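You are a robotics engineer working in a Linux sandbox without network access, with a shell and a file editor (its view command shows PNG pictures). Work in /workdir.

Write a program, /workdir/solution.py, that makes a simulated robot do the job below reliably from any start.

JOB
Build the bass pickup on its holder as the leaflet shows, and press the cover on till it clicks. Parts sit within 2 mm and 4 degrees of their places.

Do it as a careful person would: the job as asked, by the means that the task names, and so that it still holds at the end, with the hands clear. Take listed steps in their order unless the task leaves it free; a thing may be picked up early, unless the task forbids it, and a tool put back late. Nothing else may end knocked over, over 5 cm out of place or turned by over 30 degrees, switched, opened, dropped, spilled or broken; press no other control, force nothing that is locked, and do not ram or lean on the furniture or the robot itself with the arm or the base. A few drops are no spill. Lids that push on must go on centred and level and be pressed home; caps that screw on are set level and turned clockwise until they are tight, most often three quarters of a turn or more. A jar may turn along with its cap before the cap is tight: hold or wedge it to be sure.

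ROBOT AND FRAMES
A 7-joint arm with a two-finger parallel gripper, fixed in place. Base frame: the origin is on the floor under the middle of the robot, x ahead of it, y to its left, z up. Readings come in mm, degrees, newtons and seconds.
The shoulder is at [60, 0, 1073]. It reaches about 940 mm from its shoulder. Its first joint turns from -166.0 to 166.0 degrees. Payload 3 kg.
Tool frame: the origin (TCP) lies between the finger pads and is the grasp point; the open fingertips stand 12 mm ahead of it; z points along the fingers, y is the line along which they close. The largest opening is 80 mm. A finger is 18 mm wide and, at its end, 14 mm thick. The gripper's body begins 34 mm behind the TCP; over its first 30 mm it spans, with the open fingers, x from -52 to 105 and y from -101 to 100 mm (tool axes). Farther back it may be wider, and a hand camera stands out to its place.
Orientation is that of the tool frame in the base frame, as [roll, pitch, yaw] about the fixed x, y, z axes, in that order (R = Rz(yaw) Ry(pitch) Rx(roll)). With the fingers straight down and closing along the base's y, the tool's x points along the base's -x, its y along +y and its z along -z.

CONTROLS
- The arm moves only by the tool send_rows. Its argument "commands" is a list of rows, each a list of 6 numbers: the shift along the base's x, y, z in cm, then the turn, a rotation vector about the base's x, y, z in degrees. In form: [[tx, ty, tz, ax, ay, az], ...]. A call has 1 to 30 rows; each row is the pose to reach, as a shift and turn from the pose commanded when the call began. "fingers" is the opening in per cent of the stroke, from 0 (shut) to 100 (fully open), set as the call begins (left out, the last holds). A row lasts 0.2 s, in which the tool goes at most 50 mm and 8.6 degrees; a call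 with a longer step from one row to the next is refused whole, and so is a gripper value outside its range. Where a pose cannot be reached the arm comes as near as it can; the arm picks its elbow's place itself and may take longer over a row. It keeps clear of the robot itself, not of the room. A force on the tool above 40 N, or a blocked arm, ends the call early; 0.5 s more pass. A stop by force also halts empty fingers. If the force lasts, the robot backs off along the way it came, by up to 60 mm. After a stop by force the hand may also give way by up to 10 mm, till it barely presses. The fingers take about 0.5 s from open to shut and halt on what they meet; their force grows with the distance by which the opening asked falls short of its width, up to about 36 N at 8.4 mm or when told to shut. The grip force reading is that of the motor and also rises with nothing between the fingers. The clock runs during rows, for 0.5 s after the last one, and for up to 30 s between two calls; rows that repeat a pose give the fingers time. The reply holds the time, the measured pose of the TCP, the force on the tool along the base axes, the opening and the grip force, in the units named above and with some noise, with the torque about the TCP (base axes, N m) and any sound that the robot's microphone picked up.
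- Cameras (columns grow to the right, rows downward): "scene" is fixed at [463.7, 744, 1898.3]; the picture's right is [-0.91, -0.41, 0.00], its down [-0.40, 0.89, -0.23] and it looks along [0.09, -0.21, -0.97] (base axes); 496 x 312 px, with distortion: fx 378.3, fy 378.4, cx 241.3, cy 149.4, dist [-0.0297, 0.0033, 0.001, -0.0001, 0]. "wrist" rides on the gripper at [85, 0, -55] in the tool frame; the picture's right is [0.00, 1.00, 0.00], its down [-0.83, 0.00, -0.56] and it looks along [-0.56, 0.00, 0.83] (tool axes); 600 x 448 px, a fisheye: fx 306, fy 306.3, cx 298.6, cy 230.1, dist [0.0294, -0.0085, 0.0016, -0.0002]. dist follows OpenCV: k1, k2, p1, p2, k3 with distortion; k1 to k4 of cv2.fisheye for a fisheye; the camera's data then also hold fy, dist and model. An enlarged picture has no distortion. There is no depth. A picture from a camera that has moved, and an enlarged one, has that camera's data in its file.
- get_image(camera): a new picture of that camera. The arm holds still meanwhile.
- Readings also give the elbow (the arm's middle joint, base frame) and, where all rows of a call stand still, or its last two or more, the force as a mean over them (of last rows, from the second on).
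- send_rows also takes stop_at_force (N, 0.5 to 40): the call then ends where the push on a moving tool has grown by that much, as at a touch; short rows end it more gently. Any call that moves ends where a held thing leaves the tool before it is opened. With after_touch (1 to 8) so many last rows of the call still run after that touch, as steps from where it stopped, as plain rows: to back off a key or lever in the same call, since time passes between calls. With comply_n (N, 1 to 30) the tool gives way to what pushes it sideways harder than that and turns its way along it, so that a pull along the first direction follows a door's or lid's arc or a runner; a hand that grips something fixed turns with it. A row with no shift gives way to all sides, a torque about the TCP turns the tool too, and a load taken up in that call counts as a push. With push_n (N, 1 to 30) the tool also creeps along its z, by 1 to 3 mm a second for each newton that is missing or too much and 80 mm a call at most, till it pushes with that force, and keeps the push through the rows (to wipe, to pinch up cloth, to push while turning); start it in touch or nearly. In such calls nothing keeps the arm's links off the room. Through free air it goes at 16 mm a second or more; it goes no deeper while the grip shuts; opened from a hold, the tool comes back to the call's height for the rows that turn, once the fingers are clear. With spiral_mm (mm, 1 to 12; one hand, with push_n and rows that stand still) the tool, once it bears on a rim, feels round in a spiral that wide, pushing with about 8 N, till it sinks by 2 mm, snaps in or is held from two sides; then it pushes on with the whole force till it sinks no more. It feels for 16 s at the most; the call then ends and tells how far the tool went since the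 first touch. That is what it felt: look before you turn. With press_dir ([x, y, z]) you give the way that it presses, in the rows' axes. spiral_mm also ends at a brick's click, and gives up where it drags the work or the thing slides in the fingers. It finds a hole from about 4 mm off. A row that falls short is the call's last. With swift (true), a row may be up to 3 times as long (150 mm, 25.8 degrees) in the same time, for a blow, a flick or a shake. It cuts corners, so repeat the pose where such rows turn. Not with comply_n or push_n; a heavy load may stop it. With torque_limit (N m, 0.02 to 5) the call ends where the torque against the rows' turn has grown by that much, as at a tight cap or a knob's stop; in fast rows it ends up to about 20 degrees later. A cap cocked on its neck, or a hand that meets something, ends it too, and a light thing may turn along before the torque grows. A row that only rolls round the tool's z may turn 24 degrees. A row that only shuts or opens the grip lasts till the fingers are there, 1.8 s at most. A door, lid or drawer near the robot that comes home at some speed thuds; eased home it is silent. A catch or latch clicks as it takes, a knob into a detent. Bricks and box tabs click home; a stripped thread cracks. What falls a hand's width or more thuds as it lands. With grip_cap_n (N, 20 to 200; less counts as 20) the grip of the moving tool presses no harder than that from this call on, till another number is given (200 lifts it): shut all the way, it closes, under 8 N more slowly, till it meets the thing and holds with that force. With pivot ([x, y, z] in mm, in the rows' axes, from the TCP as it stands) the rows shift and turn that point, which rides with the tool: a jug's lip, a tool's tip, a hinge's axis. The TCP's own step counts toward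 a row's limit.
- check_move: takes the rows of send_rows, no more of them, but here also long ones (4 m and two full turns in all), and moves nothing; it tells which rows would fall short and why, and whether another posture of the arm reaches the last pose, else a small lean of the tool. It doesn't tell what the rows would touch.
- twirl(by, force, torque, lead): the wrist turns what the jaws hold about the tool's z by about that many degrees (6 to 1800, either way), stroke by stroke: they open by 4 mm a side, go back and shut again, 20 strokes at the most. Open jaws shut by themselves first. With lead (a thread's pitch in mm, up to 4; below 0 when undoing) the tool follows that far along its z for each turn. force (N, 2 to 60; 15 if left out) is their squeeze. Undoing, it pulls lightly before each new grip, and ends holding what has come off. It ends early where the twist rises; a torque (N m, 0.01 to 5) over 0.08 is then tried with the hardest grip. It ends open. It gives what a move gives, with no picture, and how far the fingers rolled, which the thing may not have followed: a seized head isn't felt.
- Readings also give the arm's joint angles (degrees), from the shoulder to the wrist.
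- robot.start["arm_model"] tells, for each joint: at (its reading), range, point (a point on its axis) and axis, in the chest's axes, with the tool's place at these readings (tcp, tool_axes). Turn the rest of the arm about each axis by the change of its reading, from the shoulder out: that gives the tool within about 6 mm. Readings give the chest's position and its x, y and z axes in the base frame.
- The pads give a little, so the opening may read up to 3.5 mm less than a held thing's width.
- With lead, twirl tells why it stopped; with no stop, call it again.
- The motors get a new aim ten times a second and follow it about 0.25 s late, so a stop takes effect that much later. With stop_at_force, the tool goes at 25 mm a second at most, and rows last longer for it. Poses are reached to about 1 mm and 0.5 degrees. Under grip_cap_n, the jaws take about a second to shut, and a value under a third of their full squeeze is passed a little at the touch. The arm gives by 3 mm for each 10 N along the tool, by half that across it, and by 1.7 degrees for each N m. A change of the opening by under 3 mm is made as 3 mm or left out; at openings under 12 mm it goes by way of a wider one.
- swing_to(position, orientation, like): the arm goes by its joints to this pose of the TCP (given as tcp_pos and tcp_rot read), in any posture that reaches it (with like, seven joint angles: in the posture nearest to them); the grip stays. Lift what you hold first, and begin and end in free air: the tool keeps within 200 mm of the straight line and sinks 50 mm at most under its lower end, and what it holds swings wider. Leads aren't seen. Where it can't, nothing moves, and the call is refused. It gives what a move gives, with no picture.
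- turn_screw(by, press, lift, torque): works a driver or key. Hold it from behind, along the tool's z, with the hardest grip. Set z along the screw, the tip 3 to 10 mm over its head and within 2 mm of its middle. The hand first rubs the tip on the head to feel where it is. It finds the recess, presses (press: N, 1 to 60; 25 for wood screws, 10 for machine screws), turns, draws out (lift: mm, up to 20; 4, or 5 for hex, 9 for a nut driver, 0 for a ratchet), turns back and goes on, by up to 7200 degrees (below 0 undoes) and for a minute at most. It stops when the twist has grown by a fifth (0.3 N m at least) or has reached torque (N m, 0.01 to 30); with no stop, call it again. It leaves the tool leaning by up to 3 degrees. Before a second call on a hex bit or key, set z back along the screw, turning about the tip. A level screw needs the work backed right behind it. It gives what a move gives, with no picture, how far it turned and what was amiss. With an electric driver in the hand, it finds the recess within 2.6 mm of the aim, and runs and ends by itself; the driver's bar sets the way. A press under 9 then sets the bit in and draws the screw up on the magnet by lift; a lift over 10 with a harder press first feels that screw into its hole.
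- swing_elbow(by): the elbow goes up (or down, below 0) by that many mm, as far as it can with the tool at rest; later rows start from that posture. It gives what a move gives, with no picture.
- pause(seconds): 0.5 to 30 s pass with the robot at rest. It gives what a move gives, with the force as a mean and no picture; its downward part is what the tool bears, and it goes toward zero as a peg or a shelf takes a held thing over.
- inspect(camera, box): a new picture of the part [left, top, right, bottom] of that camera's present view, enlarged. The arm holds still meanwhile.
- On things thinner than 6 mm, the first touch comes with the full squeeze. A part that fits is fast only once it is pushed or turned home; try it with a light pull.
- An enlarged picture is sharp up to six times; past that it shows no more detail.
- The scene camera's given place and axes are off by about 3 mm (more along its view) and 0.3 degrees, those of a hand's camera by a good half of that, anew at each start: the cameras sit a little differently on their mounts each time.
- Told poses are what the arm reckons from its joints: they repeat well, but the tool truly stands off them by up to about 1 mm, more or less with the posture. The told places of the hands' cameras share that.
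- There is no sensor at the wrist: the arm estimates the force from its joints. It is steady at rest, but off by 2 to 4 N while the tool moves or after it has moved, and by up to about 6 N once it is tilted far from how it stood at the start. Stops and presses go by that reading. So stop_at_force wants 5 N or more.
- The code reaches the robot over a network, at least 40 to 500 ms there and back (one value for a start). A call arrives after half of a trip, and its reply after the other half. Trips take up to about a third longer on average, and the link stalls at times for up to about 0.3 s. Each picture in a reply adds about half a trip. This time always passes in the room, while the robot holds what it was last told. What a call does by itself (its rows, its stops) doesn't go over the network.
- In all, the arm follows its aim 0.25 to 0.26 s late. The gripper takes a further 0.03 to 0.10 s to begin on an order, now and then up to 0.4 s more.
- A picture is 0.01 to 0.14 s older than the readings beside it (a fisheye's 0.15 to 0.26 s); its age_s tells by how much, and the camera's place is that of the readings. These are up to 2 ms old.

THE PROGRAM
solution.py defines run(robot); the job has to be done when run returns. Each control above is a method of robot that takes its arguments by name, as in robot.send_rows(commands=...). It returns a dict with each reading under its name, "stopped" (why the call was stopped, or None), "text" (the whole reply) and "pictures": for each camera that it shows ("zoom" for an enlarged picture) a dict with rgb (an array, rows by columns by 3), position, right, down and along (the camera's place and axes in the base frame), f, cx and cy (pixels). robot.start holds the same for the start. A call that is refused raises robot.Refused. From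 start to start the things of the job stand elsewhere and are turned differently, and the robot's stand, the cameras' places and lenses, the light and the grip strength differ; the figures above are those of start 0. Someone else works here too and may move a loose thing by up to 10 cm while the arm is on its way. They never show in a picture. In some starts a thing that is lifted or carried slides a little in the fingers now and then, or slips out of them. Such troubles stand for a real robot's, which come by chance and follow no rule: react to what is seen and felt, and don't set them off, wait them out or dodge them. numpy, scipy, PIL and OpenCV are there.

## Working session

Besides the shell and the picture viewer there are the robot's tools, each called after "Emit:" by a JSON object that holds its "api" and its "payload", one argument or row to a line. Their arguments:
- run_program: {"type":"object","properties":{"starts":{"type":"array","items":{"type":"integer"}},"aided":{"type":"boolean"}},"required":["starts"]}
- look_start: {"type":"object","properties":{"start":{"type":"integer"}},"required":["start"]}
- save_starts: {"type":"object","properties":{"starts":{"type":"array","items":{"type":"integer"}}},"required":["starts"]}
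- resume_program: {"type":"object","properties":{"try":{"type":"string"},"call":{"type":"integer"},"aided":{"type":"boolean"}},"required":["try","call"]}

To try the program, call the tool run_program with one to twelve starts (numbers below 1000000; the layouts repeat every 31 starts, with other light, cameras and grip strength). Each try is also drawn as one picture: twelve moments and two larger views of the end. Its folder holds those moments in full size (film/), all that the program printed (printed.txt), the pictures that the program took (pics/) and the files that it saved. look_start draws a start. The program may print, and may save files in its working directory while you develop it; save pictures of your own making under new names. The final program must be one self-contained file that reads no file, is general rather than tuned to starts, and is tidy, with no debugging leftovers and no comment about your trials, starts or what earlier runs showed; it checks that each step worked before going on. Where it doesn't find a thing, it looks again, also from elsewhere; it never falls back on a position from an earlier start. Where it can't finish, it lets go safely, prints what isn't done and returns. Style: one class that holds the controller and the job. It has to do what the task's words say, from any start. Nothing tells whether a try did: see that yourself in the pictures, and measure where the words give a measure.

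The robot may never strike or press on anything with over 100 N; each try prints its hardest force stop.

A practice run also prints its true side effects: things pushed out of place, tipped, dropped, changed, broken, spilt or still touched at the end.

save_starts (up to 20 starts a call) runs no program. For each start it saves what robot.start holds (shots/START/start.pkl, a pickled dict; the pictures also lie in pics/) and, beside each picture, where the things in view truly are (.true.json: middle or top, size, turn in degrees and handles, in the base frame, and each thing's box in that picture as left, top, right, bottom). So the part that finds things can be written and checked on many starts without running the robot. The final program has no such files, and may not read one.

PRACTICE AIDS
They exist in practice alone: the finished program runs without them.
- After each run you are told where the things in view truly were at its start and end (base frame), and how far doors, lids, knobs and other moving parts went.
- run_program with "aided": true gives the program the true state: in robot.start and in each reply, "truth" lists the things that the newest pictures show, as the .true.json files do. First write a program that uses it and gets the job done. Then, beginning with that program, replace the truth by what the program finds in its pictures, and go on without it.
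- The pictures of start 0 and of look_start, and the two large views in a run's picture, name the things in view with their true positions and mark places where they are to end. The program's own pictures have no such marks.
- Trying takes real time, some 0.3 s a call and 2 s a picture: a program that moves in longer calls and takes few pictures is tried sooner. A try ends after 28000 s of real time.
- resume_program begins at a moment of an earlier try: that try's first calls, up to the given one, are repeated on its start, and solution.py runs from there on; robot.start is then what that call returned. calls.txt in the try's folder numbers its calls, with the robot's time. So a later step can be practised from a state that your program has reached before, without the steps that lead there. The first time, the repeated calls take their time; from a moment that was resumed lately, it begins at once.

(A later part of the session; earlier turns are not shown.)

Emit:
{"api": "run_program", "payload": {
  "starts": [261,263,264,265,266,267,268,269,270,271,272,273],
  "aided": true
}}

```text
start 261: the program ran to its end; ended at 768 s after 348 calls; force stops 0; side effects: none; picture: runs/053_start261/film.png
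truly, at the start (base frame, mm): 
truly, at the end (base frame, mm): pickup baseplate middle [415.0, 612.0, 930.0], turned 180.0 degrees; bar magnet middle [415.0, 613.0, 927.0], turned 0.0 degrees; wound coil middle [415.0, 613.0, 937.0], turned 0.0 degrees; pole piece middle [444.0, 612.0, 940.0], turned -27.0 degrees; pole piece middle [387.0, 613.0, 940.0], turned 83.0 degrees; pole piece middle [406.0, 613.0, 940.0], turned 27.0 degrees; pole piece middle [425.0, 613.0, 940.0], turned -79.0 degrees; pickup cover middle [415.0, 612.0, 936.0], turned 180.0 degrees; pickup parts board middle [258.0, 619.0, 908.0], turned -174.0 degrees; leaflet middle [407.0, 370.0, 1033.0], turned 179.0 degrees; blue bar clamp handle middle [409.0, 759.0, 747.0], turned to -0.0 degrees (shut 0.0, open 360.0); blue bar clamp pad middle [505.0, 759.0, 747.0], slid to -0.0 (shut 0.0, open 25.0); blue bar clamp jaw middle [465.0, 759.0, 734.0], slid to 0.0 (shut 0.0, open 420.0); fret spacing card middle [799.0, 601.0, 902.0], turned 118.0 degrees; blue bar clamp middle [590.0, 759.0, 734.0], turned 180.0 degrees; grey bar clamp handle middle [389.0, 769.0, 608.0], turned to 0.0 degrees (shut 0.0, open 360.0)
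truly, parts that move: blue bar clamp handle turns from 0 (shut) to 360 (open) degrees: -0 at the start, -0 to -0 on the way, -0 at the end; blue bar clamp jaw slides from 0 (shut) to 420 (open) mm: 0 at the start, 0 to 0 on the way, 0 at the end; blue bar clamp pad slides from 0 (shut) to 25 (open) mm: -0 at the start, -0 to -0 on the way, -0 at the end; grey bar clamp handle turns from 0 (shut) to 360 (open) degrees: 0 at the start, 0 to 0 on the way, 0 at the end; grey bar clamp jaw slides from 0 (shut) to 420 (open) mm: 0 at the start, 0 to 0 on the way, 0 at the end; grey bar clamp pad slides from 0 (shut) to 25 (open) mm: 0 at the start, 0 to 0 on the way, 0 at the end; outer handscrew handle turns from 0 (shut) to 360 (open) degrees: -0 at the start, -0 to -0 on the way, -0 at the end; handscrew jaw turns from -12 (shut) to 38 (open) degrees: -0 at the start, -0 to -0 on the way, -0 at the end
592 drag [-45.  -77.9   0. ] p 45 r8 room 5
765 The pickup is built, and its cover has clicked home.
768 built 8 real 2247s cpu 353s views 69

start 263: the program ran to its end; ended at 696 s after 328 calls; force stops 0; side effects: none; picture: runs/053_start263/film.png
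truly, at the start (base frame, mm): pickup baseplate middle [501.0, 473.0, 925.0], turned -131.0 degrees; bar magnet middle [632.0, 269.0, 903.0], turned -135.0 degrees; wound coil middle [634.0, 231.0, 907.0], turned -157.0 degrees; pole piece middle [747.0, 272.0, 909.0], turned 34.0 degrees; pole piece middle [593.0, 456.0, 909.0], turned -40.0 degrees; pole piece middle [711.0, 263.0, 909.0], turned 32.0 degrees; pole piece middle [567.0, 302.0, 909.0], turned 152.0 degrees; pickup cover middle [791.0, 230.0, 912.0], turned -135.0 degrees; leaflet middle [398.0, 179.0, 1033.0], turned 135.0 degrees; outer handscrew handle middle [720.0, -50.0, 926.0], turned to -0.0 degrees (shut 0.0, open 360.0)
truly, at the end (base frame, mm): pickup baseplate middle [585.0, 352.0, 930.0], turned 135.0 degrees; bar magnet middle [585.0, 352.0, 927.0], turned -45.0 degrees; wound coil middle [585.0, 352.0, 937.0], turned 135.0 degrees; pole piece middle [591.0, 345.0, 940.0], turned 79.0 degrees; pole piece middle [578.0, 359.0, 940.0], turned -39.0 degrees; pole piece middle [565.0, 372.0, 940.0], turned 61.0 degrees; pole piece middle [605.0, 332.0, 940.0], turned 62.0 degrees; pickup cover middle [585.0, 352.0, 936.0], turned -45.0 degrees; pickup parts board middle [464.0, 458.0, 908.0], turned 139.0 degrees; leaflet middle [398.0, 179.0, 1033.0], turned 135.0 degrees; blue bar clamp handle middle [684.0, 460.0, 747.0], turned to -0.0 degrees (shut 0.0, open 360.0); blue bar clamp pad middle [752.0, 393.0, 747.0], slid to -0.0 (shut 0.0, open 25.0); blue bar clamp jaw middle [725.0, 420.0, 734.0], slid to 0.0 (shut 0.0, open 420.0); fret spacing card middle [848.0, 72.0, 902.0], turned 73.0 degrees; blue bar clamp middle [813.0, 332.0, 734.0], turned 135.0 degrees; grey bar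 clamp handle middle [677.0, 482.0, 608.0], turned to 0.0 degrees (shut 0.0, open 360.0)
truly, parts that move: outer handscrew handle turns from 0 (shut) to 360 (open) degrees: -0 at the start, -0 to -0 on the way, -0 at the end; blue bar clamp handle turns from 0 (shut) to 360 (open) degrees: -0 at the start, -0 to -0 on the way, -0 at the end; blue bar clamp jaw slides from 0 (shut) to 420 (open) mm: 0 at the start, 0 to 0 on the way, 0 at the end; blue bar clamp pad slides from 0 (shut) to 25 (open) mm: -0 at the start, -0 to -0 on the way, -0 at the end; grey bar clamp handle turns from 0 (shut) to 360 (open) degrees: 0 at the start, 0 to 0 on the way, 0 at the end; grey bar clamp jaw slides from 0 (shut) to 420 (open) mm: 0 at the start, 0 to 0 on the way, 0 at the end; handscrew jaw turns from -12 (shut) to 38 (open) degrees: -0 at the start, -0 to -0 on the way, -0 at the end
169 put_down magnet
693 The pickup is built, and its cover has clicked home.
696 built 8 real 2068s cpu 319s views 68

start 264: the program ran to its end; ended at 714 s after 349 calls; force stops 0; side effects: none; picture: runs/053_start264/film.png
truly, at the start (base frame, mm): pickup baseplate middle [201.0, 595.0, 925.0], turned 85.0 degrees; bar magnet middle [194.0, 504.0, 920.0], turned -9.0 degrees; wound coil middle [579.0, 505.0, 907.0], turned 169.0 degrees; pole piece middle [335.0, 605.0, 909.0], turned 176.0 degrees; pole piece middle [503.0, 443.0, 909.0], turned 89.0 degrees; pole piece middle [446.0, 624.0, 909.0], turned -11.0 degrees; pole piece middle [274.0, 474.0, 909.0], turned -163.0 degrees; pickup cover middle [531.0, 586.0, 912.0], turned -12.0 degrees; pickup parts board middle [207.0, 568.0, 908.0], turned -178.0 degrees; leaflet middle [366.0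, 319.0, 1033.0], turned -180.0 degrees
truly, at the end (base frame, mm): pickup baseplate middle [365.0, 562.0, 930.0], turned 0.0 degrees; wound coil middle [365.0, 562.0, 937.0], turned -180.0 degrees; pole piece middle [356.0, 562.0, 940.0], turned 87.0 degrees; pole piece middle [375.0, 563.0, 940.0], turned 150.0 degrees; pole piece middle [394.0, 563.0, 940.0], turned -19.0 degrees; pole piece middle [337.0, 562.0, 940.0], turned -133.0 degrees; pickup cover middle [365.0, 562.0, 936.0], turned 0.0 degrees; pickup parts board middle [207.0, 568.0, 908.0], turned -178.0 degrees; leaflet middle [366.0, 319.0, 1033.0], turned -180.0 degrees; blue bar clamp handle middle [359.0, 709.0, 747.0], turned to -0.0 degrees (shut 0.0, open 360.0); blue bar clamp pad middle [454.0, 709.0, 747.0], slid to -0.0 (shut 0.0, open 25.0); blue bar clamp jaw middle [415.0, 709.0, 734.0], slid to 0.0 (shut 0.0, open 420.0); fret spacing card middle [749.0, 551.0, 902.0], turned 118.0 degrees; blue bar clamp middle [540.0, 709.0, 734.0], turned 180.0 degrees; grey bar clamp handle middle [339.0, 719.0, 608.0], turned to 0.0 degrees (shut 0.0, open 360.0); grey bar clamp pad middle [435.0, 719.0, 608.0], slid to 0.0 (shut 0.0, open 25.0)
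truly, parts that move: blue bar clamp handle turns from 0 (shut) to 360 (open) degrees: -0 at the start, -0 to -0 on the way, -0 at the end; blue bar clamp jaw slides from 0 (shut) to 420 (open) mm: 0 at the start, 0 to 0 on the way, 0 at the end; blue bar clamp pad slides from 0 (shut) to 25 (open) mm: -0 at the start, -0 to -0 on the way, -0 at the end; grey bar clamp handle turns from 0 (shut) to 360 (open) degrees: 0 at the start, 0 to 0 on the way, 0 at the end; grey bar clamp jaw slides from 0 (shut) to 420 (open) mm: 0 at the start, 0 to 0 on the way, 0 at the end; grey bar clamp pad slides from 0 (shut) to 25 (open) mm: 0 at the start, 0 to 0 on the way, 0 at the end; outer handscrew handle turns from 0 (shut) to 360 (open) degrees: -0 at the start, -0 to -0 on the way, -0 at the end; handscrew jaw turns from -12 (shut) to 38 (open) degrees: -0 at the start, -0 to -0 on the way, -0 at the end
266 Trying again: the pole piece is not where it was.
506 Trying again: the pole piece is not where it was.
712 The pickup is built, and its cover has clicked home.
714 built 8 real 2197s cpu 349s views 75

start 265: the program ran to its end; ended at 778 s after 380 calls; force stops 0; side effects: none; picture: runs/053_start265/film.png
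truly, at the start (base frame, mm): pickup baseplate middle [522.0, 524.0, 917.0], turned 134.0 degrees; bar magnet middle [515.0, 311.0, 903.0], turned -137.0 degrees; wound coil middle [157.0, 596.0, 907.0], turned -41.0 degrees; pole piece middle [387.0, 584.0, 909.0], turned -46.0 degrees; pole piece middle [450.0, 545.0, 909.0], turned -119.0 degrees; pole piece middle [440.0, 594.0, 909.0], turned 159.0 degrees; pole piece middle [470.0, 430.0, 909.0], turned -72.0 degrees; pickup cover middle [308.0, 612.0, 912.0], turned -6.0 degrees; pickup parts board middle [511.0, 391.0, 908.0], turned -45.0 degrees
truly, at the end (base frame, mm): pickup baseplate middle [405.0, 498.0, 930.0], turned 135.0 degrees; wound coil middle [405.0, 498.0, 937.0], turned -45.0 degrees; pole piece middle [399.0, 505.0, 940.0], turned -31.0 degrees; pole piece middle [425.0, 477.0, 940.0], turned -104.0 degrees; pole piece middle [412.0, 491.0, 940.0], turned -164.0 degrees; pole piece middle [386.0, 518.0, 940.0], turned -57.0 degrees; pickup cover middle [405.0, 498.0, 936.0], turned -45.0 degrees; pickup parts board middle [511.0, 391.0, 908.0], turned -45.0 degrees; leaflet middle [514.0, 737.0, 1033.0], turned -49.0 degrees; blue bar clamp handle middle [306.0, 388.0, 747.0], turned to -0.0 degrees (shut 0.0, open 360.0); blue bar clamp pad middle [238.0, 456.0, 747.0], slid to -0.0 (shut 0.0, open 25.0); blue bar clamp jaw middle [265.0, 428.0, 734.0], slid to 0.0 (shut 0.0, open 420.0); fret spacing card middle [142.0, 776.0, 902.0], turned -107.0 degrees; blue bar clamp middle [177.0, 516.0, 734.0], turned -45.0 degrees; grey bar clamp handle middle [313.0, 367.0, 608.0], turned to 0.0 degrees (shut 0.0, open 360.0); grey bar clamp pad middle [245.0, 435.0, 608.0], slid to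 0.0 (shut 0.0, open 25.0)
truly, parts that move: blue bar clamp handle turns from 0 (shut) to 360 (open) degrees: -0 at the start, -0 to -0 on the way, -0 at the end; blue bar clamp jaw slides from 0 (shut) to 420 (open) mm: 0 at the start, 0 to 0 on the way, 0 at the end; blue bar clamp pad slides from 0 (shut) to 25 (open) mm: -0 at the start, -0 to -0 on the way, -0 at the end; outer handscrew handle turns from 0 (shut) to 360 (open) degrees: -0 at the start, -0 to -0 on the way, -0 at the end; grey bar clamp handle turns from 0 (shut) to 360 (open) degrees: 0 at the start, 0 to 0 on the way, 0 at the end; grey bar clamp pad slides from 0 (shut) to 25 (open) mm: 0 at the start, 0 to 0 on the way, 0 at the end; grey bar clamp jaw slides from 0 (shut) to 420 (open) mm: 0 at the start, 0 to 0 on the way, 0 at the end; handscrew jaw turns from -12 (shut) to 38 (open) degrees: -0 at the start, -0 to -0 on the way, -0 at the end
85 put_down baseplate
147 Trying again: the part slipped out of the fingers.
148 Trying again: the arm was stopped: stopped in row 1: the held thing left the tool; the commanded pose is now t
286 put_down magnet
775 The pickup is built, and its cover has clicked home.
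778 built 8 real 2324s cpu 412s views 80

start 266: the program ran to its end; ended at 711 s after 329 calls; force stops 0; side effects: none; picture: runs/053_start266/film.png
truly, at the start (base frame, mm): pickup baseplate middle [321.0, 367.0, 918.0], turned 169.0 degrees; bar magnet middle [350.0, 629.0, 903.0], turned 161.0 degrees; wound coil middle [88.0, 609.0, 907.0], turned 155.0 degrees; pole piece middle [416.0, 598.0, 909.0], turned -74.0 degrees; pole piece middle [416.0, 458.0, 909.0], turned 49.0 degrees; pole piece middle [301.0, 679.0, 909.0], turned 83.0 degrees; pole piece middle [457.0, 524.0, 909.0], turned -147.0 degrees; pickup cover middle [237.0, 671.0, 912.0], turned 137.0 degrees; pickup parts board middle [431.0, 373.0, 908.0], turned -42.0 degrees; leaflet middle [521.0, 670.0, 1033.0], turned -45.0 degrees; blue bar clamp handle middle [235.0, 388.0, 747.0], turned to -0.0 degrees (shut 0.0, open 360.0)
truly, at the end (base frame, mm): pickup baseplate middle [335.0, 498.0, 930.0], turned 135.0 degrees; wound coil middle [335.0, 498.0, 937.0], turned 135.0 degrees; pole piece middle [355.0, 478.0, 940.0], turned -133.0 degrees; pole piece middle [314.0, 518.0, 940.0], turned 64.0 degrees; pole piece middle [328.0, 504.0, 940.0], turned 35.0 degrees; pole piece middle [341.0, 491.0, 940.0], turned 169.0 degrees; pickup cover middle [335.0, 498.0, 936.0], turned 135.0 degrees; pickup parts board middle [431.0, 373.0, 908.0], turned -42.0 degrees; leaflet middle [521.0, 670.0, 1033.0], turned -45.0 degrees; blue bar clamp handle middle [235.0, 388.0, 747.0], turned to -0.0 degrees (shut 0.0, open 360.0); fret spacing card middle [71.0, 776.0, 902.0], turned -107.0 degrees; blue bar clamp middle [106.0, 517.0, 734.0], turned -45.0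 degrees; outer handscrew handle middle [199.0, 899.0, 926.0], turned to -0.0 degrees (shut 0.0, open 360.0)
truly, parts that move: blue bar clamp handle turns from 0 (shut) to 360 (open) degrees: -0 at the start, -0 to -0 on the way, -0 at the end; blue bar clamp jaw slides from 0 (shut) to 420 (open) mm: 0 at the start, 0 to 0 on the way, 0 at the end; blue bar clamp pad slides from 0 (shut) to 25 (open) mm: -0 at the start, -0 to -0 on the way, -0 at the end; grey bar clamp handle turns from 0 (shut) to 360 (open) degrees: 0 at the start, 0 to 0 on the way, 0 at the end; grey bar clamp jaw slides from 0 (shut) to 420 (open) mm: 0 at the start, 0 to 0 on the way, 0 at the end; outer handscrew handle turns from 0 (shut) to 360 (open) degrees: -0 at the start, -0 to -0 on the way, -0 at the end; handscrew jaw turns from -12 (shut) to 38 (open) degrees: -0 at the start, -0 to -0 on the way, -0 at the end
173 put_down magnet
708 The pickup is built, and its cover has clicked home.
711 built 8 real 2111s cpu 325s views 68

start 267: the program ran to its end; ended at 907 s after 441 calls; force stops 0; side effects: none; picture: runs/053_start267/film.png
truly, at the start (base frame, mm): pickup baseplate middle [302.0, 622.0, 925.0], turned -91.0 degrees; bar magnet middle [523.0, 696.0, 903.0], turned 95.0 degrees; wound coil middle [615.0, 669.0, 907.0], turned 87.0 degrees; pole piece middle [560.0, 486.0, 909.0], turned -178.0 degrees; pole piece middle [329.0, 716.0, 909.0], turned -143.0 degrees; pole piece middle [575.0, 570.0, 909.0], turned -62.0 degrees; pole piece middle [453.0, 564.0, 909.0], turned -146.0 degrees; pickup cover middle [527.0, 595.0, 912.0], turned 101.0 degrees; pickup parts board middle [284.0, 587.0, 908.0], turned 179.0 degrees;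 leaflet middle [398.0, 357.0, 1033.0], turned -179.0 degrees
truly, at the end (base frame, mm): pickup baseplate middle [415.0, 612.0, 930.0], turned 180.0 degrees; wound coil middle [416.0, 612.0, 937.0], turned 0.0 degrees; pole piece middle [388.0, 613.0, 940.0], turned -118.0 degrees; pole piece middle [425.0, 612.0, 940.0], turned -169.0 degrees; pole piece middle [444.0, 612.0, 940.0], turned -47.0 degrees; pole piece middle [406.0, 612.0, 940.0], turned 135.0 degrees; pickup cover middle [415.0, 612.0, 936.0], turned 0.0 degrees; pickup parts board middle [284.0, 587.0, 908.0], turned 179.0 degrees; leaflet middle [398.0, 357.0, 1033.0], turned -179.0 degrees; blue bar clamp handle middle [408.0, 759.0, 747.0], turned to -0.0 degrees (shut 0.0, open 360.0); blue bar clamp pad middle [504.0, 759.0, 747.0], slid to -0.0 (shut 0.0, open 25.0); blue bar clamp jaw middle [465.0, 760.0, 734.0], slid to 0.0 (shut 0.0, open 420.0); fret spacing card middle [798.0, 601.0, 902.0], turned 118.0 degrees; blue bar clamp middle [590.0, 760.0, 734.0], turned -180.0 degrees; grey bar clamp handle middle [388.0, 769.0, 608.0], turned to 0.0 degrees (shut 0.0, open 360.0); grey bar clamp pad middle [484.0, 769.0, 608.0], slid to 0.0 (shut 0.0, open 25.0)
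truly, parts that move: blue bar clamp handle turns from 0 (shut) to 360 (open) degrees: -0 at the start, -0 to -0 on the way, -0 at the end; blue bar clamp jaw slides from 0 (shut) to 420 (open) mm: 0 at the start, 0 to 0 on the way, 0 at the end; blue bar clamp pad slides from 0 (shut) to 25 (open) mm: -0 at the start, -0 to -0 on the way, -0 at the end; grey bar clamp handle turns from 0 (shut) to 360 (open) degrees: 0 at the start, 0 to 0 on the way, 0 at the end; grey bar clamp pad slides from 0 (shut) to 25 (open) mm: 0 at the start, 0 to 0 on the way, 0 at the end; grey bar clamp jaw slides from 0 (shut) to 420 (open) mm: 0 at the start, 0 to 0 on the way, 0 at the end; outer handscrew handle turns from 0 (shut) to 360 (open) degrees: -0 at the start, -0 to -0 on the way, -0 at the end; handscrew jaw turns from -12 (shut) to 38 (open) degrees: -0 at the start, -0 to -0 on the way, -0 at the end
193 put_down cover
254 put_down magnet
353 drag [-88.  -18.7   0. ] p 45 r8 room 11
904 The pickup is built, and its cover has clicked home.
907 built 8 real 2432s cpu 430s views 84

start 268: the program ran to its end; ended at 742 s after 370 calls; force stops 0; side effects: none; picture: runs/053_start268/film.png
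truly, at the start (base frame, mm): pickup baseplate middle [569.0, 404.0, 915.0], turned 20.0 degrees; bar magnet middle [334.0, 426.0, 920.0], turned -142.0 degrees; wound coil middle [631.0, 420.0, 907.0], turned -106.0 degrees; pole piece middle [692.0, 498.0, 909.0], turned 132.0 degrees; pole piece middle [462.0, 460.0, 909.0], turned -151.0 degrees; pole piece middle [424.0, 409.0, 909.0], turned -114.0 degrees; pole piece middle [424.0, 443.0, 905.0], turned -92.0 degrees; pickup cover middle [699.0, 567.0, 912.0], turned 19.0 degrees; leaflet middle [505.0, 258.0, 1033.0], turned 180.0 degrees
truly, at the end (base frame, mm): pickup baseplate middle [516.0, 512.0, 930.0], turned 0.0 degrees; bar magnet middle [516.0, 513.0, 927.0], turned -179.0 degrees; wound coil middle [516.0, 513.0, 937.0], turned 180.0 degrees; pole piece middle [544.0, 513.0, 940.0], turned 103.0 degrees; pole piece middle [487.0, 512.0, 940.0], turned 134.0 degrees; pole piece middle [506.0, 513.0, 940.0], turned -83.0 degrees; pole piece middle [525.0, 512.0, 940.0], turned -10.0 degrees; pickup cover middle [699.0, 567.0, 912.0], turned 19.0 degrees; pickup parts board middle [365.0, 512.0, 908.0], turned 180.0 degrees; leaflet middle [505.0, 258.0, 1033.0], turned 180.0 degrees; blue bar clamp handle middle [509.0, 659.0, 747.0], turned to -0.0 degrees (shut 0.0, open 360.0); blue bar clamp pad middle [604.0, 659.0, 747.0], slid to -0.0 (shut 0.0, open 25.0); blue bar clamp jaw middle [565.0, 659.0, 734.0], slid to 0.0 (shut 0.0, open 420.0); fret spacing card middle [899.0, 501.0, 902.0], turned 118.0 degrees; blue bar clamp middle [690.0, 659.0, 734.0], turned 180.0 degrees; grey bar clamp handle middle [489.0, 669.0, 608.0], turned to 0.0 degrees (shut 0.0, open 360.0)
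truly, parts that move: outer handscrew handle turns from 0 (shut) to 360 (open) degrees: -0 at the start, -0 to -0 on the way, -0 at the end; blue bar clamp pad slides from 0 (shut) to 25 (open) mm: -0 at the start, -0 to -0 on the way, -0 at the end; blue bar clamp handle turns from 0 (shut) to 360 (open) degrees: -0 at the start, -0 to -0 on the way, -0 at the end; blue bar clamp jaw slides from 0 (shut) to 420 (open) mm: 0 at the start, 0 to 0 on the way, 0 at the end; grey bar clamp pad slides from 0 (shut) to 25 (open) mm: 0 at the start, 0 to 0 on the way, 0 at the end; grey bar clamp handle turns from 0 (shut) to 360 (open) degrees: 0 at the start, 0 to 0 on the way, 0 at the end; handscrew jaw turns from -12 (shut) to 38 (open) degrees: -0 at the start, -0 to -0 on the way, -0 at the end; grey bar clamp jaw slides from 0 (shut) to 420 (open) mm: 0 at the start, 0 to 0 on the way, 0 at the end
474 Trying again: the pole piece is not where it was.
514 Trying again: the pole piece is not where it was.
561 Trying again: the pole piece is not where it was.
657 put_down pole piece
730 Trying again: the pole piece has slid in the fingers.
733 put_down pole piece
733 Giving up: there is no free spot for the pole piece. Not done: seat the pole piece, seat the cover, press the 
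733 put_down pole piece
742 built 6 real 2185s cpu 342s views 78

start 269: the program ran to its end; ended at 723 s after 324 calls; force stops 0; side effects: none; picture: runs/053_start269/film.png
truly, at the start (base frame, mm): pickup baseplate middle [343.0, 456.0, 925.0], turned 83.0 degrees; bar magnet middle [429.0, 553.0, 903.0], turned -66.0 degrees; wound coil middle [601.0, 414.0, 907.0], turned -94.0 degrees; pole piece middle [625.0, 350.0, 909.0], turned -46.0 degrees; pole piece middle [437.0, 410.0, 909.0], turned -31.0 degrees; pole piece middle [367.0, 322.0, 909.0], turned -178.0 degrees; pole piece middle [479.0, 565.0, 909.0], turned -84.0 degrees; pickup cover middle [590.0, 524.0, 912.0], turned -106.0 degrees; leaflet middle [455.0, 208.0, 1033.0], turned 180.0 degrees; pickup parts board middle [329.0, 480.0, 908.0], turned 174.0 degrees
truly, at the end (base frame, mm): pickup baseplate middle [466.0, 462.0, 930.0], turned 0.0 degrees; wound coil middle [466.0, 463.0, 937.0], turned 180.0 degrees; pole piece middle [495.0, 463.0, 940.0], turned -151.0 degrees; pole piece middle [438.0, 463.0, 940.0], turned -120.0 degrees; pole piece middle [456.0, 463.0, 940.0], turned 106.0 degrees; pole piece middle [476.0, 463.0, 940.0], turned -38.0 degrees; pickup cover middle [466.0, 462.0, 936.0], turned 0.0 degrees; pickup parts board middle [329.0, 480.0, 908.0], turned 174.0 degrees; leaflet middle [455.0, 208.0, 1033.0], turned 180.0 degrees; blue bar clamp handle middle [459.0, 609.0, 747.0], turned to -0.0 degrees (shut 0.0, open 360.0); blue bar clamp pad middle [554.0, 609.0, 747.0], slid to -0.0 (shut 0.0, open 25.0); blue bar clamp jaw middle [515.0, 609.0, 734.0], slid to 0.0 (shut 0.0, open 420.0); fret spacing card middle [849.0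, 451.0, 902.0], turned 118.0 degrees; blue bar clamp middle [640.0, 609.0, 734.0], turned 180.0 degrees; grey bar clamp handle middle [439.0, 619.0, 608.0], turned to 0.0 degrees (shut 0.0, open 360.0); outer handscrew handle middle [845.0, 273.0, 926.0], turned to -0.0 degrees (shut 0.0, open 360.0)
truly, parts that move: blue bar clamp handle turns from 0 (shut) to 360 (open) degrees: -0 at the start, -0 to -0 on the way, -0 at the end; blue bar clamp jaw slides from 0 (shut) to 420 (open) mm: 0 at the start, 0 to 0 on the way, 0 at the end; blue bar clamp pad slides from 0 (shut) to 25 (open) mm: -0 at the start, -0 to -0 on the way, -0 at the end; grey bar clamp handle turns from 0 (shut) to 360 (open) degrees: 0 at the start, 0 to 0 on the way, 0 at the end; grey bar clamp jaw slides from 0 (shut) to 420 (open) mm: 0 at the start, 0 to 0 on the way, 0 at the end; outer handscrew handle turns from 0 (shut) to 360 (open) degrees: -0 at the start, -0 to -0 on the way, -0 at the end; handscrew jaw turns from -12 (shut) to 38 (open) degrees: -0 at the start, -0 to -0 on the way, -0 at the end
134 Trying again: the magnet is not where it was.
719 The pickup is built, and its cover has clicked home.
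722 built 8 real 2090s cpu 307s views 69

start 270: the program ran to its end; ended at 583 s after 300 calls; force stops 0; side effects: none; picture: runs/053_start270/film.png
truly, at the start (base frame, mm): pickup baseplate middle [543.0, 184.0, 923.0], turned -25.0 degrees; bar magnet middle [614.0, 363.0, 903.0], turned 39.0 degrees; wound coil middle [516.0, 454.0, 907.0], turned 18.0 degrees; pole piece middle [378.0, 528.0, 909.0], turned 13.0 degrees; pole piece middle [321.0, 379.0, 909.0], turned -26.0 degrees; pole piece middle [397.0, 431.0, 909.0], turned -125.0 degrees; pole piece middle [438.0, 461.0, 909.0], turned 35.0 degrees; pickup cover middle [327.0, 569.0, 912.0], turned -110.0 degrees; fret spacing card middle [213.0, 635.0, 902.0], turned -107.0 degrees; leaflet middle [662.0, 528.0, 1033.0], turned -45.0 degrees
truly, at the end (base frame, mm): pickup baseplate middle [476.0, 356.0, 930.0], turned -45.0 degrees; wound coil middle [477.0, 356.0, 937.0], turned -45.0 degrees; pole piece middle [470.0, 363.0, 940.0], turned 0.0 degrees; pole piece middle [457.0, 376.0, 940.0], turned -43.0 degrees; pole piece middle [483.0, 349.0, 940.0], turned -155.0 degrees; pole piece middle [497.0, 336.0, 940.0], turned 20.0 degrees; pickup cover middle [476.0, 356.0, 936.0], turned -45.0 degrees; pickup parts board middle [597.0, 246.0, 908.0], turned -45.0 degrees; leaflet middle [662.0, 528.0, 1033.0], turned -45.0 degrees; blue bar clamp handle middle [376.0, 247.0, 747.0], turned to -0.0 degrees (shut 0.0, open 360.0); blue bar clamp pad middle [309.0, 315.0, 747.0], slid to -0.0 (shut 0.0, open 25.0); blue bar clamp jaw middle [336.0, 287.0, 734.0], slid to 0.0 (shut 0.0, open 420.0); fret spacing card middle [213.0, 635.0, 902.0], turned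 -107.0 degrees; blue bar clamp middle [248.0, 375.0, 734.0], turned -45.0 degrees; grey bar clamp handle middle [383.0, 226.0, 608.0], turned to 0.0 degrees (shut 0.0, open 360.0); outer handscrew handle middle [341.0, 758.0, 926.0], turned to -0.0 degrees (shut 0.0, open 360.0)
truly, parts that move: blue bar clamp handle turns from 0 (shut) to 360 (open) degrees: -0 at the start, -0 to -0 on the way, -0 at the end; blue bar clamp jaw slides from 0 (shut) to 420 (open) mm: 0 at the start, 0 to 0 on the way, 0 at the end; blue bar clamp pad slides from 0 (shut) to 25 (open) mm: -0 at the start, -0 to -0 on the way, -0 at the end; grey bar clamp handle turns from 0 (shut) to 360 (open) degrees: 0 at the start, 0 to 0 on the way, 0 at the end; grey bar clamp jaw slides from 0 (shut) to 420 (open) mm: 0 at the start, 0 to 0 on the way, 0 at the end; outer handscrew handle turns from 0 (shut) to 360 (open) degrees: -0 at the start, -0 to -0 on the way, -0 at the end; handscrew jaw turns from -12 (shut) to 38 (open) degrees: -0 at the start, -0 to -0 on the way, -0 at the end; inner handscrew handle turns from 0 (shut) to 360 (open) degrees: -0 at the start, -0 to -0 on the way, -0 at the end
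580 The pickup is built, and its cover has clicked home.
583 built 8 real 1918s cpu 293s views 63

start 271: the program ran to its end; ended at 644 s after 302 calls; force stops 0; side effects: none; picture: runs/053_start271/film.png
truly, at the start (base frame, mm): pickup baseplate middle [421.0, 335.0, 913.0], turned -106.0 degrees; bar magnet middle [582.0, 364.0, 903.0], turned 67.0 degrees; wound coil middle [420.0, 547.0, 907.0], turned -172.0 degrees; pole piece middle [566.0, 462.0, 909.0], turned 172.0 degrees; pole piece middle [602.0, 443.0, 909.0], turned -36.0 degrees; pole piece middle [544.0, 383.0, 909.0], turned -13.0 degrees; pole piece middle [388.0, 459.0, 909.0], turned -84.0 degrees; pickup cover middle [547.0, 601.0, 912.0], turned 95.0 degrees; pickup parts board middle [505.0, 243.0, 908.0], turned -89.0 degrees
truly, at the end (base frame, mm): pickup baseplate middle [488.0, 415.0, 930.0], turned -90.0 degrees; wound coil middle [489.0, 415.0, 937.0], turned -90.0 degrees; pole piece middle [488.0, 405.0, 940.0], turned 161.0 degrees; pole piece middle [488.0, 424.0, 940.0], turned -79.0 degrees; pole piece middle [488.0, 443.0, 940.0], turned 76.0 degrees; pole piece middle [489.0, 386.0, 940.0], turned -100.0 degrees; pickup cover middle [488.0, 415.0, 936.0], turned 90.0 degrees; pickup parts board middle [505.0, 243.0, 908.0], turned -89.0 degrees; leaflet middle [744.0, 409.0, 1033.0], turned -90.0 degrees; blue bar clamp handle middle [341.0, 408.0, 747.0], turned to -0.0 degrees (shut 0.0, open 360.0); blue bar clamp pad middle [341.0, 504.0, 747.0], slid to -0.0 (shut 0.0, open 25.0); blue bar clamp jaw middle [340.0, 465.0, 734.0], slid to 0.0 (shut 0.0, open 420.0); fret spacing card middle [499.0, 798.0, 902.0], turned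 -152.0 degrees; blue bar clamp middle [341.0, 590.0, 734.0], turned -90.0 degrees; grey bar clamp handle middle [331.0, 388.0, 608.0], turned to 0.0 degrees (shut 0.0, open 360.0); grey bar clamp pad middle [331.0, 484.0, 608.0], slid to 0.0 (shut 0.0, open 25.0)
truly, parts that move: blue bar clamp handle turns from 0 (shut) to 360 (open) degrees: -0 at the start, -0 to -0 on the way, -0 at the end; blue bar clamp pad slides from 0 (shut) to 25 (open) mm: -0 at the start, -0 to -0 on the way, -0 at the end; blue bar clamp jaw slides from 0 (shut) to 420 (open) mm: 0 at the start, 0 to 0 on the way, 0 at the end; grey bar clamp handle turns from 0 (shut) to 360 (open) degrees: 0 at the start, 0 to 0 on the way, 0 at the end; grey bar clamp jaw slides from 0 (shut) to 420 (open) mm: 0 at the start, 0 to 0 on the way, 0 at the end; grey bar clamp pad slides from 0 (shut) to 25 (open) mm: 0 at the start, 0 to 0 on the way, 0 at the end; outer handscrew handle turns from 0 (shut) to 360 (open) degrees: -0 at the start, -0 to -0 on the way, -0 at the end; handscrew jaw turns from -12 (shut) to 38 (open) degrees: -0 at the start, -0 to -0 on the way, -0 at the end
641 The pickup is built, and its cover has clicked home.
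644 built 8 real 1905s cpu 290s views 63

start 272: the program ran to its end; ended at 831 s after 352 calls; force stops 0; side effects: none; picture: runs/053_start272/film.png
truly, at the start (base frame, mm): pickup baseplate middle [533.0, 268.0, 913.0], turned 38.0 degrees; bar magnet middle [322.0, 465.0, 903.0], turned -146.0 degrees; wound coil middle [296.0, 405.0, 907.0], turned 145.0 degrees; pole piece middle [373.0, 330.0, 909.0], turned 108.0 degrees; pole piece middle [518.0, 504.0, 909.0], turned -124.0 degrees; pole piece middle [464.0, 482.0, 909.0], turned 18.0 degrees; pole piece middle [380.0, 537.0, 909.0], turned 22.0 degrees; pickup cover middle [273.0, 545.0, 912.0], turned 113.0 degrees; pickup parts board middle [516.0, 331.0, 908.0], turned -52.0 degrees
truly, at the end (base frame, mm): pickup baseplate middle [406.0, 427.0, 930.0], turned 135.0 degrees; wound coil middle [406.0, 426.0, 937.0], turned 135.0 degrees; pole piece middle [426.0, 407.0, 940.0], turned 124.0 degrees; pole piece middle [413.0, 420.0, 940.0], turned 178.0 degrees; pole piece middle [399.0, 433.0, 940.0], turned 4.0 degrees; pole piece middle [386.0, 447.0, 940.0], turned 5.0 degrees; pickup cover middle [406.0, 427.0, 936.0], turned 136.0 degrees; pickup parts board middle [516.0, 331.0, 908.0], turned -52.0 degrees; leaflet middle [591.0, 599.0, 1033.0], turned -45.0 degrees; fret spacing card middle [142.0, 705.0, 902.0], turned -107.0 degrees; blue bar clamp middle [177.0, 446.0, 734.0], turned -45.0 degrees; outer handscrew handle middle [270.0, 828.0, 926.0], turned to -0.0 degrees (shut 0.0, open 360.0)
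truly, parts that move: blue bar clamp handle turns from 0 (shut) to 360 (open) degrees: -0 at the start, -0 to -0 on the way, -0 at the end; blue bar clamp jaw slides from 0 (shut) to 420 (open) mm: 0 at the start, 0 to 0 on the way, 0 at the end; blue bar clamp pad slides from 0 (shut) to 25 (open) mm: -0 at the start, -0 to -0 on the way, -0 at the end; grey bar clamp handle turns from 0 (shut) to 360 (open) degrees: 0 at the start, 0 to 0 on the way, 0 at the end; grey bar clamp jaw slides from 0 (shut) to 420 (open) mm: 0 at the start, 0 to 0 on the way, 0 at the end; grey bar clamp pad slides from 0 (shut) to 25 (open) mm: 0 at the start, 0 to 0 on the way, 0 at the end; outer handscrew handle turns from 0 (shut) to 360 (open) degrees: -0 at the start, -0 to -0 on the way, -0 at the end; handscrew jaw turns from -12 (shut) to 38 (open) degrees: -0 at the start, -0 to -0 on the way, -0 at the end
194 put_down magnet
670 Trying again: the cover is not where it was.
827 The pickup is built, and its cover has clicked home.
831 built 8 real 2271s cpu 367s views 74

start 273: the program ran to its end; ended at 711 s after 350 calls; force stops 0; side effects: none; picture: runs/053_start273/film.png
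truly, at the start (base frame, mm): pickup baseplate middle [333.0, 647.0, 925.0], turned -90.0 degrees; bar magnet middle [269.0, 600.0, 912.0], turned 154.0 degrees; wound coil middle [693.0, 619.0, 907.0], turned -19.0 degrees; pole piece middle [285.0, 690.0, 918.0], turned 91.0 degrees; pole piece middle [393.0, 550.0, 909.0], turned 2.0 degrees; pole piece middle [415.0, 701.0, 909.0], turned -129.0 degrees; pole piece middle [569.0, 508.0, 909.0], turned 81.0 degrees; pickup cover middle [670.0, 527.0, 912.0], turned -146.0 degrees; leaflet middle [452.0, 353.0, 1033.0], turned 179.0 degrees
truly, at the end (base frame, mm): pickup baseplate middle [465.0, 612.0, 930.0], turned -180.0 degrees; wound coil middle [466.0, 613.0, 937.0], turned 0.0 degrees; pole piece middle [456.0, 612.0, 940.0], turned 77.0 degrees; pole piece middle [437.0, 612.0, 940.0], turned 48.0 degrees; pole piece middle [475.0, 613.0, 940.0], turned -143.0 degrees; pole piece middle [494.0, 613.0, 940.0], turned 110.0 degrees; pickup cover middle [465.0, 612.0, 936.0], turned -180.0 degrees; pickup parts board middle [315.0, 612.0, 908.0], turned 180.0 degrees; leaflet middle [452.0, 353.0, 1033.0], turned 179.0 degrees; blue bar clamp handle middle [458.0, 759.0, 747.0], turned to -0.0 degrees (shut 0.0, open 360.0); blue bar clamp pad middle [554.0, 759.0, 747.0], slid to -0.0 (shut 0.0, open 25.0); blue bar clamp jaw middle [515.0, 760.0, 734.0], slid to 0.0 (shut 0.0, open 420.0); fret spacing card middle [848.0, 601.0, 902.0], turned 118.0 degrees; blue bar clamp middle [640.0, 760.0, 734.0], turned -180.0 degrees; grey bar clamp handle middle [438.0, 769.0, 608.0], turned to 0.0 degrees (shut 0.0, open 360.0); grey bar clamp pad middle [534.0, 769.0, 608.0], slid to 0.0 (shut 0.0,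 open 25.0)
truly, parts that move: blue bar clamp handle turns from 0 (shut) to 360 (open) degrees: -0 at the start, -0 to -0 on the way, -0 at the end; blue bar clamp jaw slides from 0 (shut) to 420 (open) mm: 0 at the start, 0 to 0 on the way, 0 at the end; blue bar clamp pad slides from 0 (shut) to 25 (open) mm: -0 at the start, -0 to -0 on the way, -0 at the end; grey bar clamp handle turns from 0 (shut) to 360 (open) degrees: 0 at the start, 0 to 0 on the way, 0 at the end; grey bar clamp jaw slides from 0 (shut) to 420 (open) mm: 0 at the start, 0 to 0 on the way, 0 at the end; grey bar clamp pad slides from 0 (shut) to 25 (open) mm: 0 at the start, 0 to 0 on the way, 0 at the end; outer handscrew handle turns from 0 (shut) to 360 (open) degrees: -0 at the start, -0 to -0 on the way, -0 at the end; handscrew jaw turns from -12 (shut) to 38 (open) degrees: -0 at the start, -0 to -0 on the way, -0 at the end
150 put_down magnet
233 drag [-88.  -18.7   0. ] p 45 r8 room 9
708 The pickup is built, and its cover has clicked home.
711 built 8 real 2171s cpu 353s views 74
```

```bash
cd /workdir; awk '$1>=440' runs/053_start268/log.txt | grep -v "swing\|   sent" | cut -c1-210 | tail -48
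```

```text
462 SITS pole piece True
462 -- advance 6
462 plan st13 pole piece ('[515.7 560.4 925.8 h-90.0 t180.0]', 'w', 9.5, 'p', 0, 1.8, 19.5)
474  fit#48 rest pole v[49, 50] 0.44 [509.2 551.4 920.0 h-1.4 t90.0] d [  6.   -6.5  17.  -90.    0.6  -0.6] E [-39.3  12.8 -20. ]
474 !! Trying again: the pole piece is not where it was.
501 survey v51 cove[697.7 566.2 900.0 h19.0 t0.0]0.34 pole[515.5 464.6 903.0 h-0.0 t0.0]0.10
501 -- advance 6
501 plan st15 pole piece ('[515.5 463.0 928.5 h90.0 t152.0]', 'w', 9.5, 'p', 28, 0.9, 19.5)
514  fit#49 rest pole v[55, 56] 0.31 [501.9 471.9 924.4 h0.9 t90.0] d [ 7.4 13.5 21.4 90.  -0.   0.2] E [-40.   -5.3 -15.6]
514 !! Trying again: the pole piece is not where it was.
547 survey v57 cove[699.9 565.8 900.1 h18.8 t0.1]0.33 pole[534.0 658.3 900.0 h-0.0 t0.0]0.13
547 -- advance 6
547 plan st17 pole piece ('[532.6 657.5 925.5 h30.0 t152.0]', 'w', 9.5, 'p', 28, 1.3, 19.5)
561  fit#50 rest pole v[61, 62] 0.19 [537.0 665.5 900.1 h-0.2 t0.0] d [ 6.2  4.8  0.1  0.  -0.  -0.2] E [ 69.7 135.9 -30.3]
561 !! Trying again: the pole piece is not where it was.
585 survey v63 cove[698.1 565.8 900.0 h18.9 t0.1]0.34 pole[413.5 439.6 904.7 h179.0 t90.0]0.11
585 -- advance 6
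585 plan st19 pole piece ('[429.5 439.4 915.4 h-0.8 t153.0]', 'w', 9.5, 'p', -27, 5.7, 14.5)
608  fit#51 rest pole v[67, 68] 0.64 [414.5 442.9 905.1 h-179.6 t90.0] d [ 0.9  3.3  0.4 -0.   0.  -0.5] E [-0.  -0.3  0.1]
608 plan st20 pole piece ('[417.2 442.9 916.0 h178.6 t148.0]', 'w', 9.5, 'p', -32, 5.0, 14.5)
650   feel left -0.4 F [-0.4  2.6  0.5]
651  fit#52 rest pole v[68, 69] 0.80 [433.4 442.4 905.0 h176.7 t90.0] d [ 0.1  0.  -0.1 -0.  -0.   0. ] E [0.1 0.3 0. ]
653   feel left -0.1 F [-0.1  2.  -0.3]
657  fit#53 held pole v[70] 0.93 [433.2 442.3 959.6 h76.7 t90.0] d [-0.3  0.1 -0.6  0.   0.   0. ] E [ 0.3 -0.5 -0.4]
657 TOOK pole piece w 8.2
657 !! put_down pole piece
670  fit#54 held pole v[71] 0.94 [444.6 587.8 940.4 h-39.9 t6.1] d [ 0.1 -0.1 -0.   0.  -0.  -0. ] E [-0.5 -0.2 -0.2]
674   feel left 0.8 F [0.  2.1 2.1]
678 -- advance 6
678 plan st21 pole piece ('[443.8 587.6 925.5 h-30.0 t152.0]', 'w', 9.5, 'p', 28, 0.8, 19.5)
687  fit#55 rest pole v[72, 73] 0.82 [444.6 587.8 900.6 h-40.0 t0.0] d [-1.   0.6  0.6 -0.   0.  -0.1] E [-0.2 -0.4  1.1]
687 plan st22 pole piece ('[443.1 588.2 926.1 h-15.0 t152.0]', 'w', 9.5, 'p', 28, 0.6, 19.5)
712   feel left -0.4 F [ 0.9  1.3 -0.8]
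714  fit#56 rest pole v[73, 74] 0.78 [444.4 587.8 900.0 h-15.2 t0.0] d [-0.2 -0.  -0.6 -0.  -0.  -0.3] E [-0.5 -0.4  0.5]
716   feel left -0.3 F [0.  1.  0.5]
721  fit#57 held pole v[75] 0.56 [444.5 587.6 953.7 h-15.6 t0.9] d [-0.7  0.1 -1.4 -0.1 -0.9 -0. ] E [-0.8  0.5 -1.8]
721 TOOK pole piece w 8.2
725  fit#58 held pole v[76] 0.58 [524.5 484.6 962.8 h-0.2 t1.1] d [ 0.2 -0.   0.6 -0.  -0.2 -0. ] E [-0.7  0.5 -0.7]
725  fit#59 _fit coil v[76] 0.63 [515.2 512.7 930.5 h-179.8 t0.0] d [ 0.1 -0.1  0.5 -0.  -0.  -0. ] E [ 0.2 -0.3  0.3]
730  fit#60 held pole v[77] 0.70 [509.2 512.5 954.1 h0.3 t51.1] d [-15.5   0.1   5.5  -0.1  51.1   0.2] E [-9.4  0.7  1.1]
730 !! Trying again: the pole piece has slid in the fingers.
733 -- advance 6
733 !! put_down pole piece
733 !! Giving up: there is no free spot for the pole piece. Not done: seat the pole piece, seat the cover, press the cover home.
733 !! put_down pole piece
733   stop [523.4 512.5 959. ] F [-1.1  1.6  1.7] w 8.2 row 10: the force on the tool changed by as much as was asked
738   feel left 35.1 F [-1.1  1.6  1.7]
742 !! built 6 real 2185s cpu 342s views 78
```

```bash
cd /workdir; wc -l src/*.py; ls runs | tail -15; cat tmp/ed.py; cat tmp/t30.py; cat tmp/show.py
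```

```text
   73 src/a_geometry.py
  167 src/b_shapes.py
  224 src/c_vision.py
  124 src/d_arm.py
  354 src/e_parts.py
  719 src/f_job.py
 1661 total
050_start253
051_start253
052_start242
053_start261
053_start263
053_start264
053_start265
053_start266
053_start267
053_start268
053_start269
053_start270
053_start271
053_start272
053_start273
def sub(f,*pairs):
    p='/workdir/src/'+f+'.py'; s=open(p).read()
    for a,b in zip(pairs[::2],pairs[1::2]):
        if isinstance(a,tuple):
            assert s.count(a[0])==1,(f,a[0],s.count(a[0])); i=s.index(a[0]); j=s.index(a[1],i+1); s=s[:i]+b+s[j:]
        else:
            assert s.count(a)==1,(f,a,s.count(a)); s=s.replace(a,b)
    open(p,'w').write(s)
from show import *
from multiprocessing import Pool
cv2.setNumThreads(1)
NM={'baseplate':'pickup baseplate','magnet':'bar magnet','coil':'wound coil','pole piece':'pole piece','cover':'pickup cover'}
def one(run):
    d,view=loadrun(run); out=[]
    for i,f in enumerate(d['log']):
        if f['kind']=='fit_held':
            form=FORM[f['name']]; v=view(f['views'][-1])
            C=[np.array(t_['centre']) for t_ in d['views'][f['views'][-1]]['truth'] or [] if t_['name']==NM[form.name] and 'centre' in t_]
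            er=lambda T: round(float(min([norm(middle(form,T)-x) for x in C],default=99)),1)
            r=fit_held(thing(form,None,in_hand=f['in_hand']),f['tool'],v)
            out.append((run,i,form.name,round(f['score'],2),round(r.score,2),er(f['T']),er(r.T),round(norm(step_between(f['T'],r.T)[3:]),1),round(norm(step_between(f['start'],r.T)[3:]),1)))
    return out
if __name__=='__main__':
    import time; t=time.time()
    R=sum(Pool(2).map(one,[os.path.basename(r) for p in sys.argv[1:] for r in glob.glob(f'/workdir/runs/{p}_*')],1),[])
    print(len(R),time.time()-t)
    for r in R:
        if r[7]>1.5 or abs(r[5]-r[6])>0.8: print(*r)
# show.py run ncols scale fit... (vN = plain view)
from data import *
FORM={f.name:f for f in (PLATE,MAGNET,COIL,POLE,COVER,HOLDER,BOARD,LEAFLET)}
def loadrun(r):
    d=pickle.load(open(glob.glob(f'/workdir/runs/{r}/log.pkl')[0],'rb'))
    def view(k):
        v=d['views'][k]; V=make_view(v['rgb'],v['T'],v['f'],v['centre'],hand(v['tool'],v['opening'])[:2]); V.tool=v['tool']; V.opening=v['opening']; return V
    return d,view
def label(im,t): cv2.putText(im,t,(5,20),0,.6,(0,0,255),2); return im
if __name__=='__main__':
    d,view=loadrun(sys.argv[1]); sc=float(sys.argv[3]); ims=[]
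    for a in sys.argv[4:]:
        if a[0]=='v': ims.append(label(draw(view(int(a[1:])),[],sc),a)); continue
        im=None
        for n,col in zip(a.split('+'),[(255,0,255),(0,255,0),(255,255,0)]):
            f=d['log'][int(n)]; v=view(f['views'][-1])
            im=draw(v,[(FORM[f['name']],f['T'])],sc,im,col,[thing(FORM[n_],T) for n_,T in f['covers']])
        ims.append(label(im,a))
    montage(ims,int(sys.argv[2]))
def restore(d,k):
    st=d['states'][k]
    class R: Refused=RuntimeError; start=d['start']
    B=PickupBuilder(R); mk=lambda L:[thing(FORM[n],T,eye=e,score=1,searches=n in KINDS and KINDS[n].searches) for n,T,e in L]
    B.fixtures,B.built,B.loose,B.joints=mk(st['fixtures']),mk(st['built']),mk(st['loose']),st['joints']; B.tool=B.aim=tool_poses(B.arm,B.joints)[0]; return B
def nearest(B,q,bodies):
    c=np.einsum("nkij,kj->nki",link_frames(B.arm,q)[:,B.arm.links,:3],B.arm.centres)[0]
    D=np.array([distance(c,b)-B.arm.radii for b in bodies]); i,k=np.unravel_index(D.argmin(),D.shape)
    return f'{bodies[i].shape.name} ball{k} link{B.arm.links[k]} {D.min():.0f} at {c[k].round()}'
```

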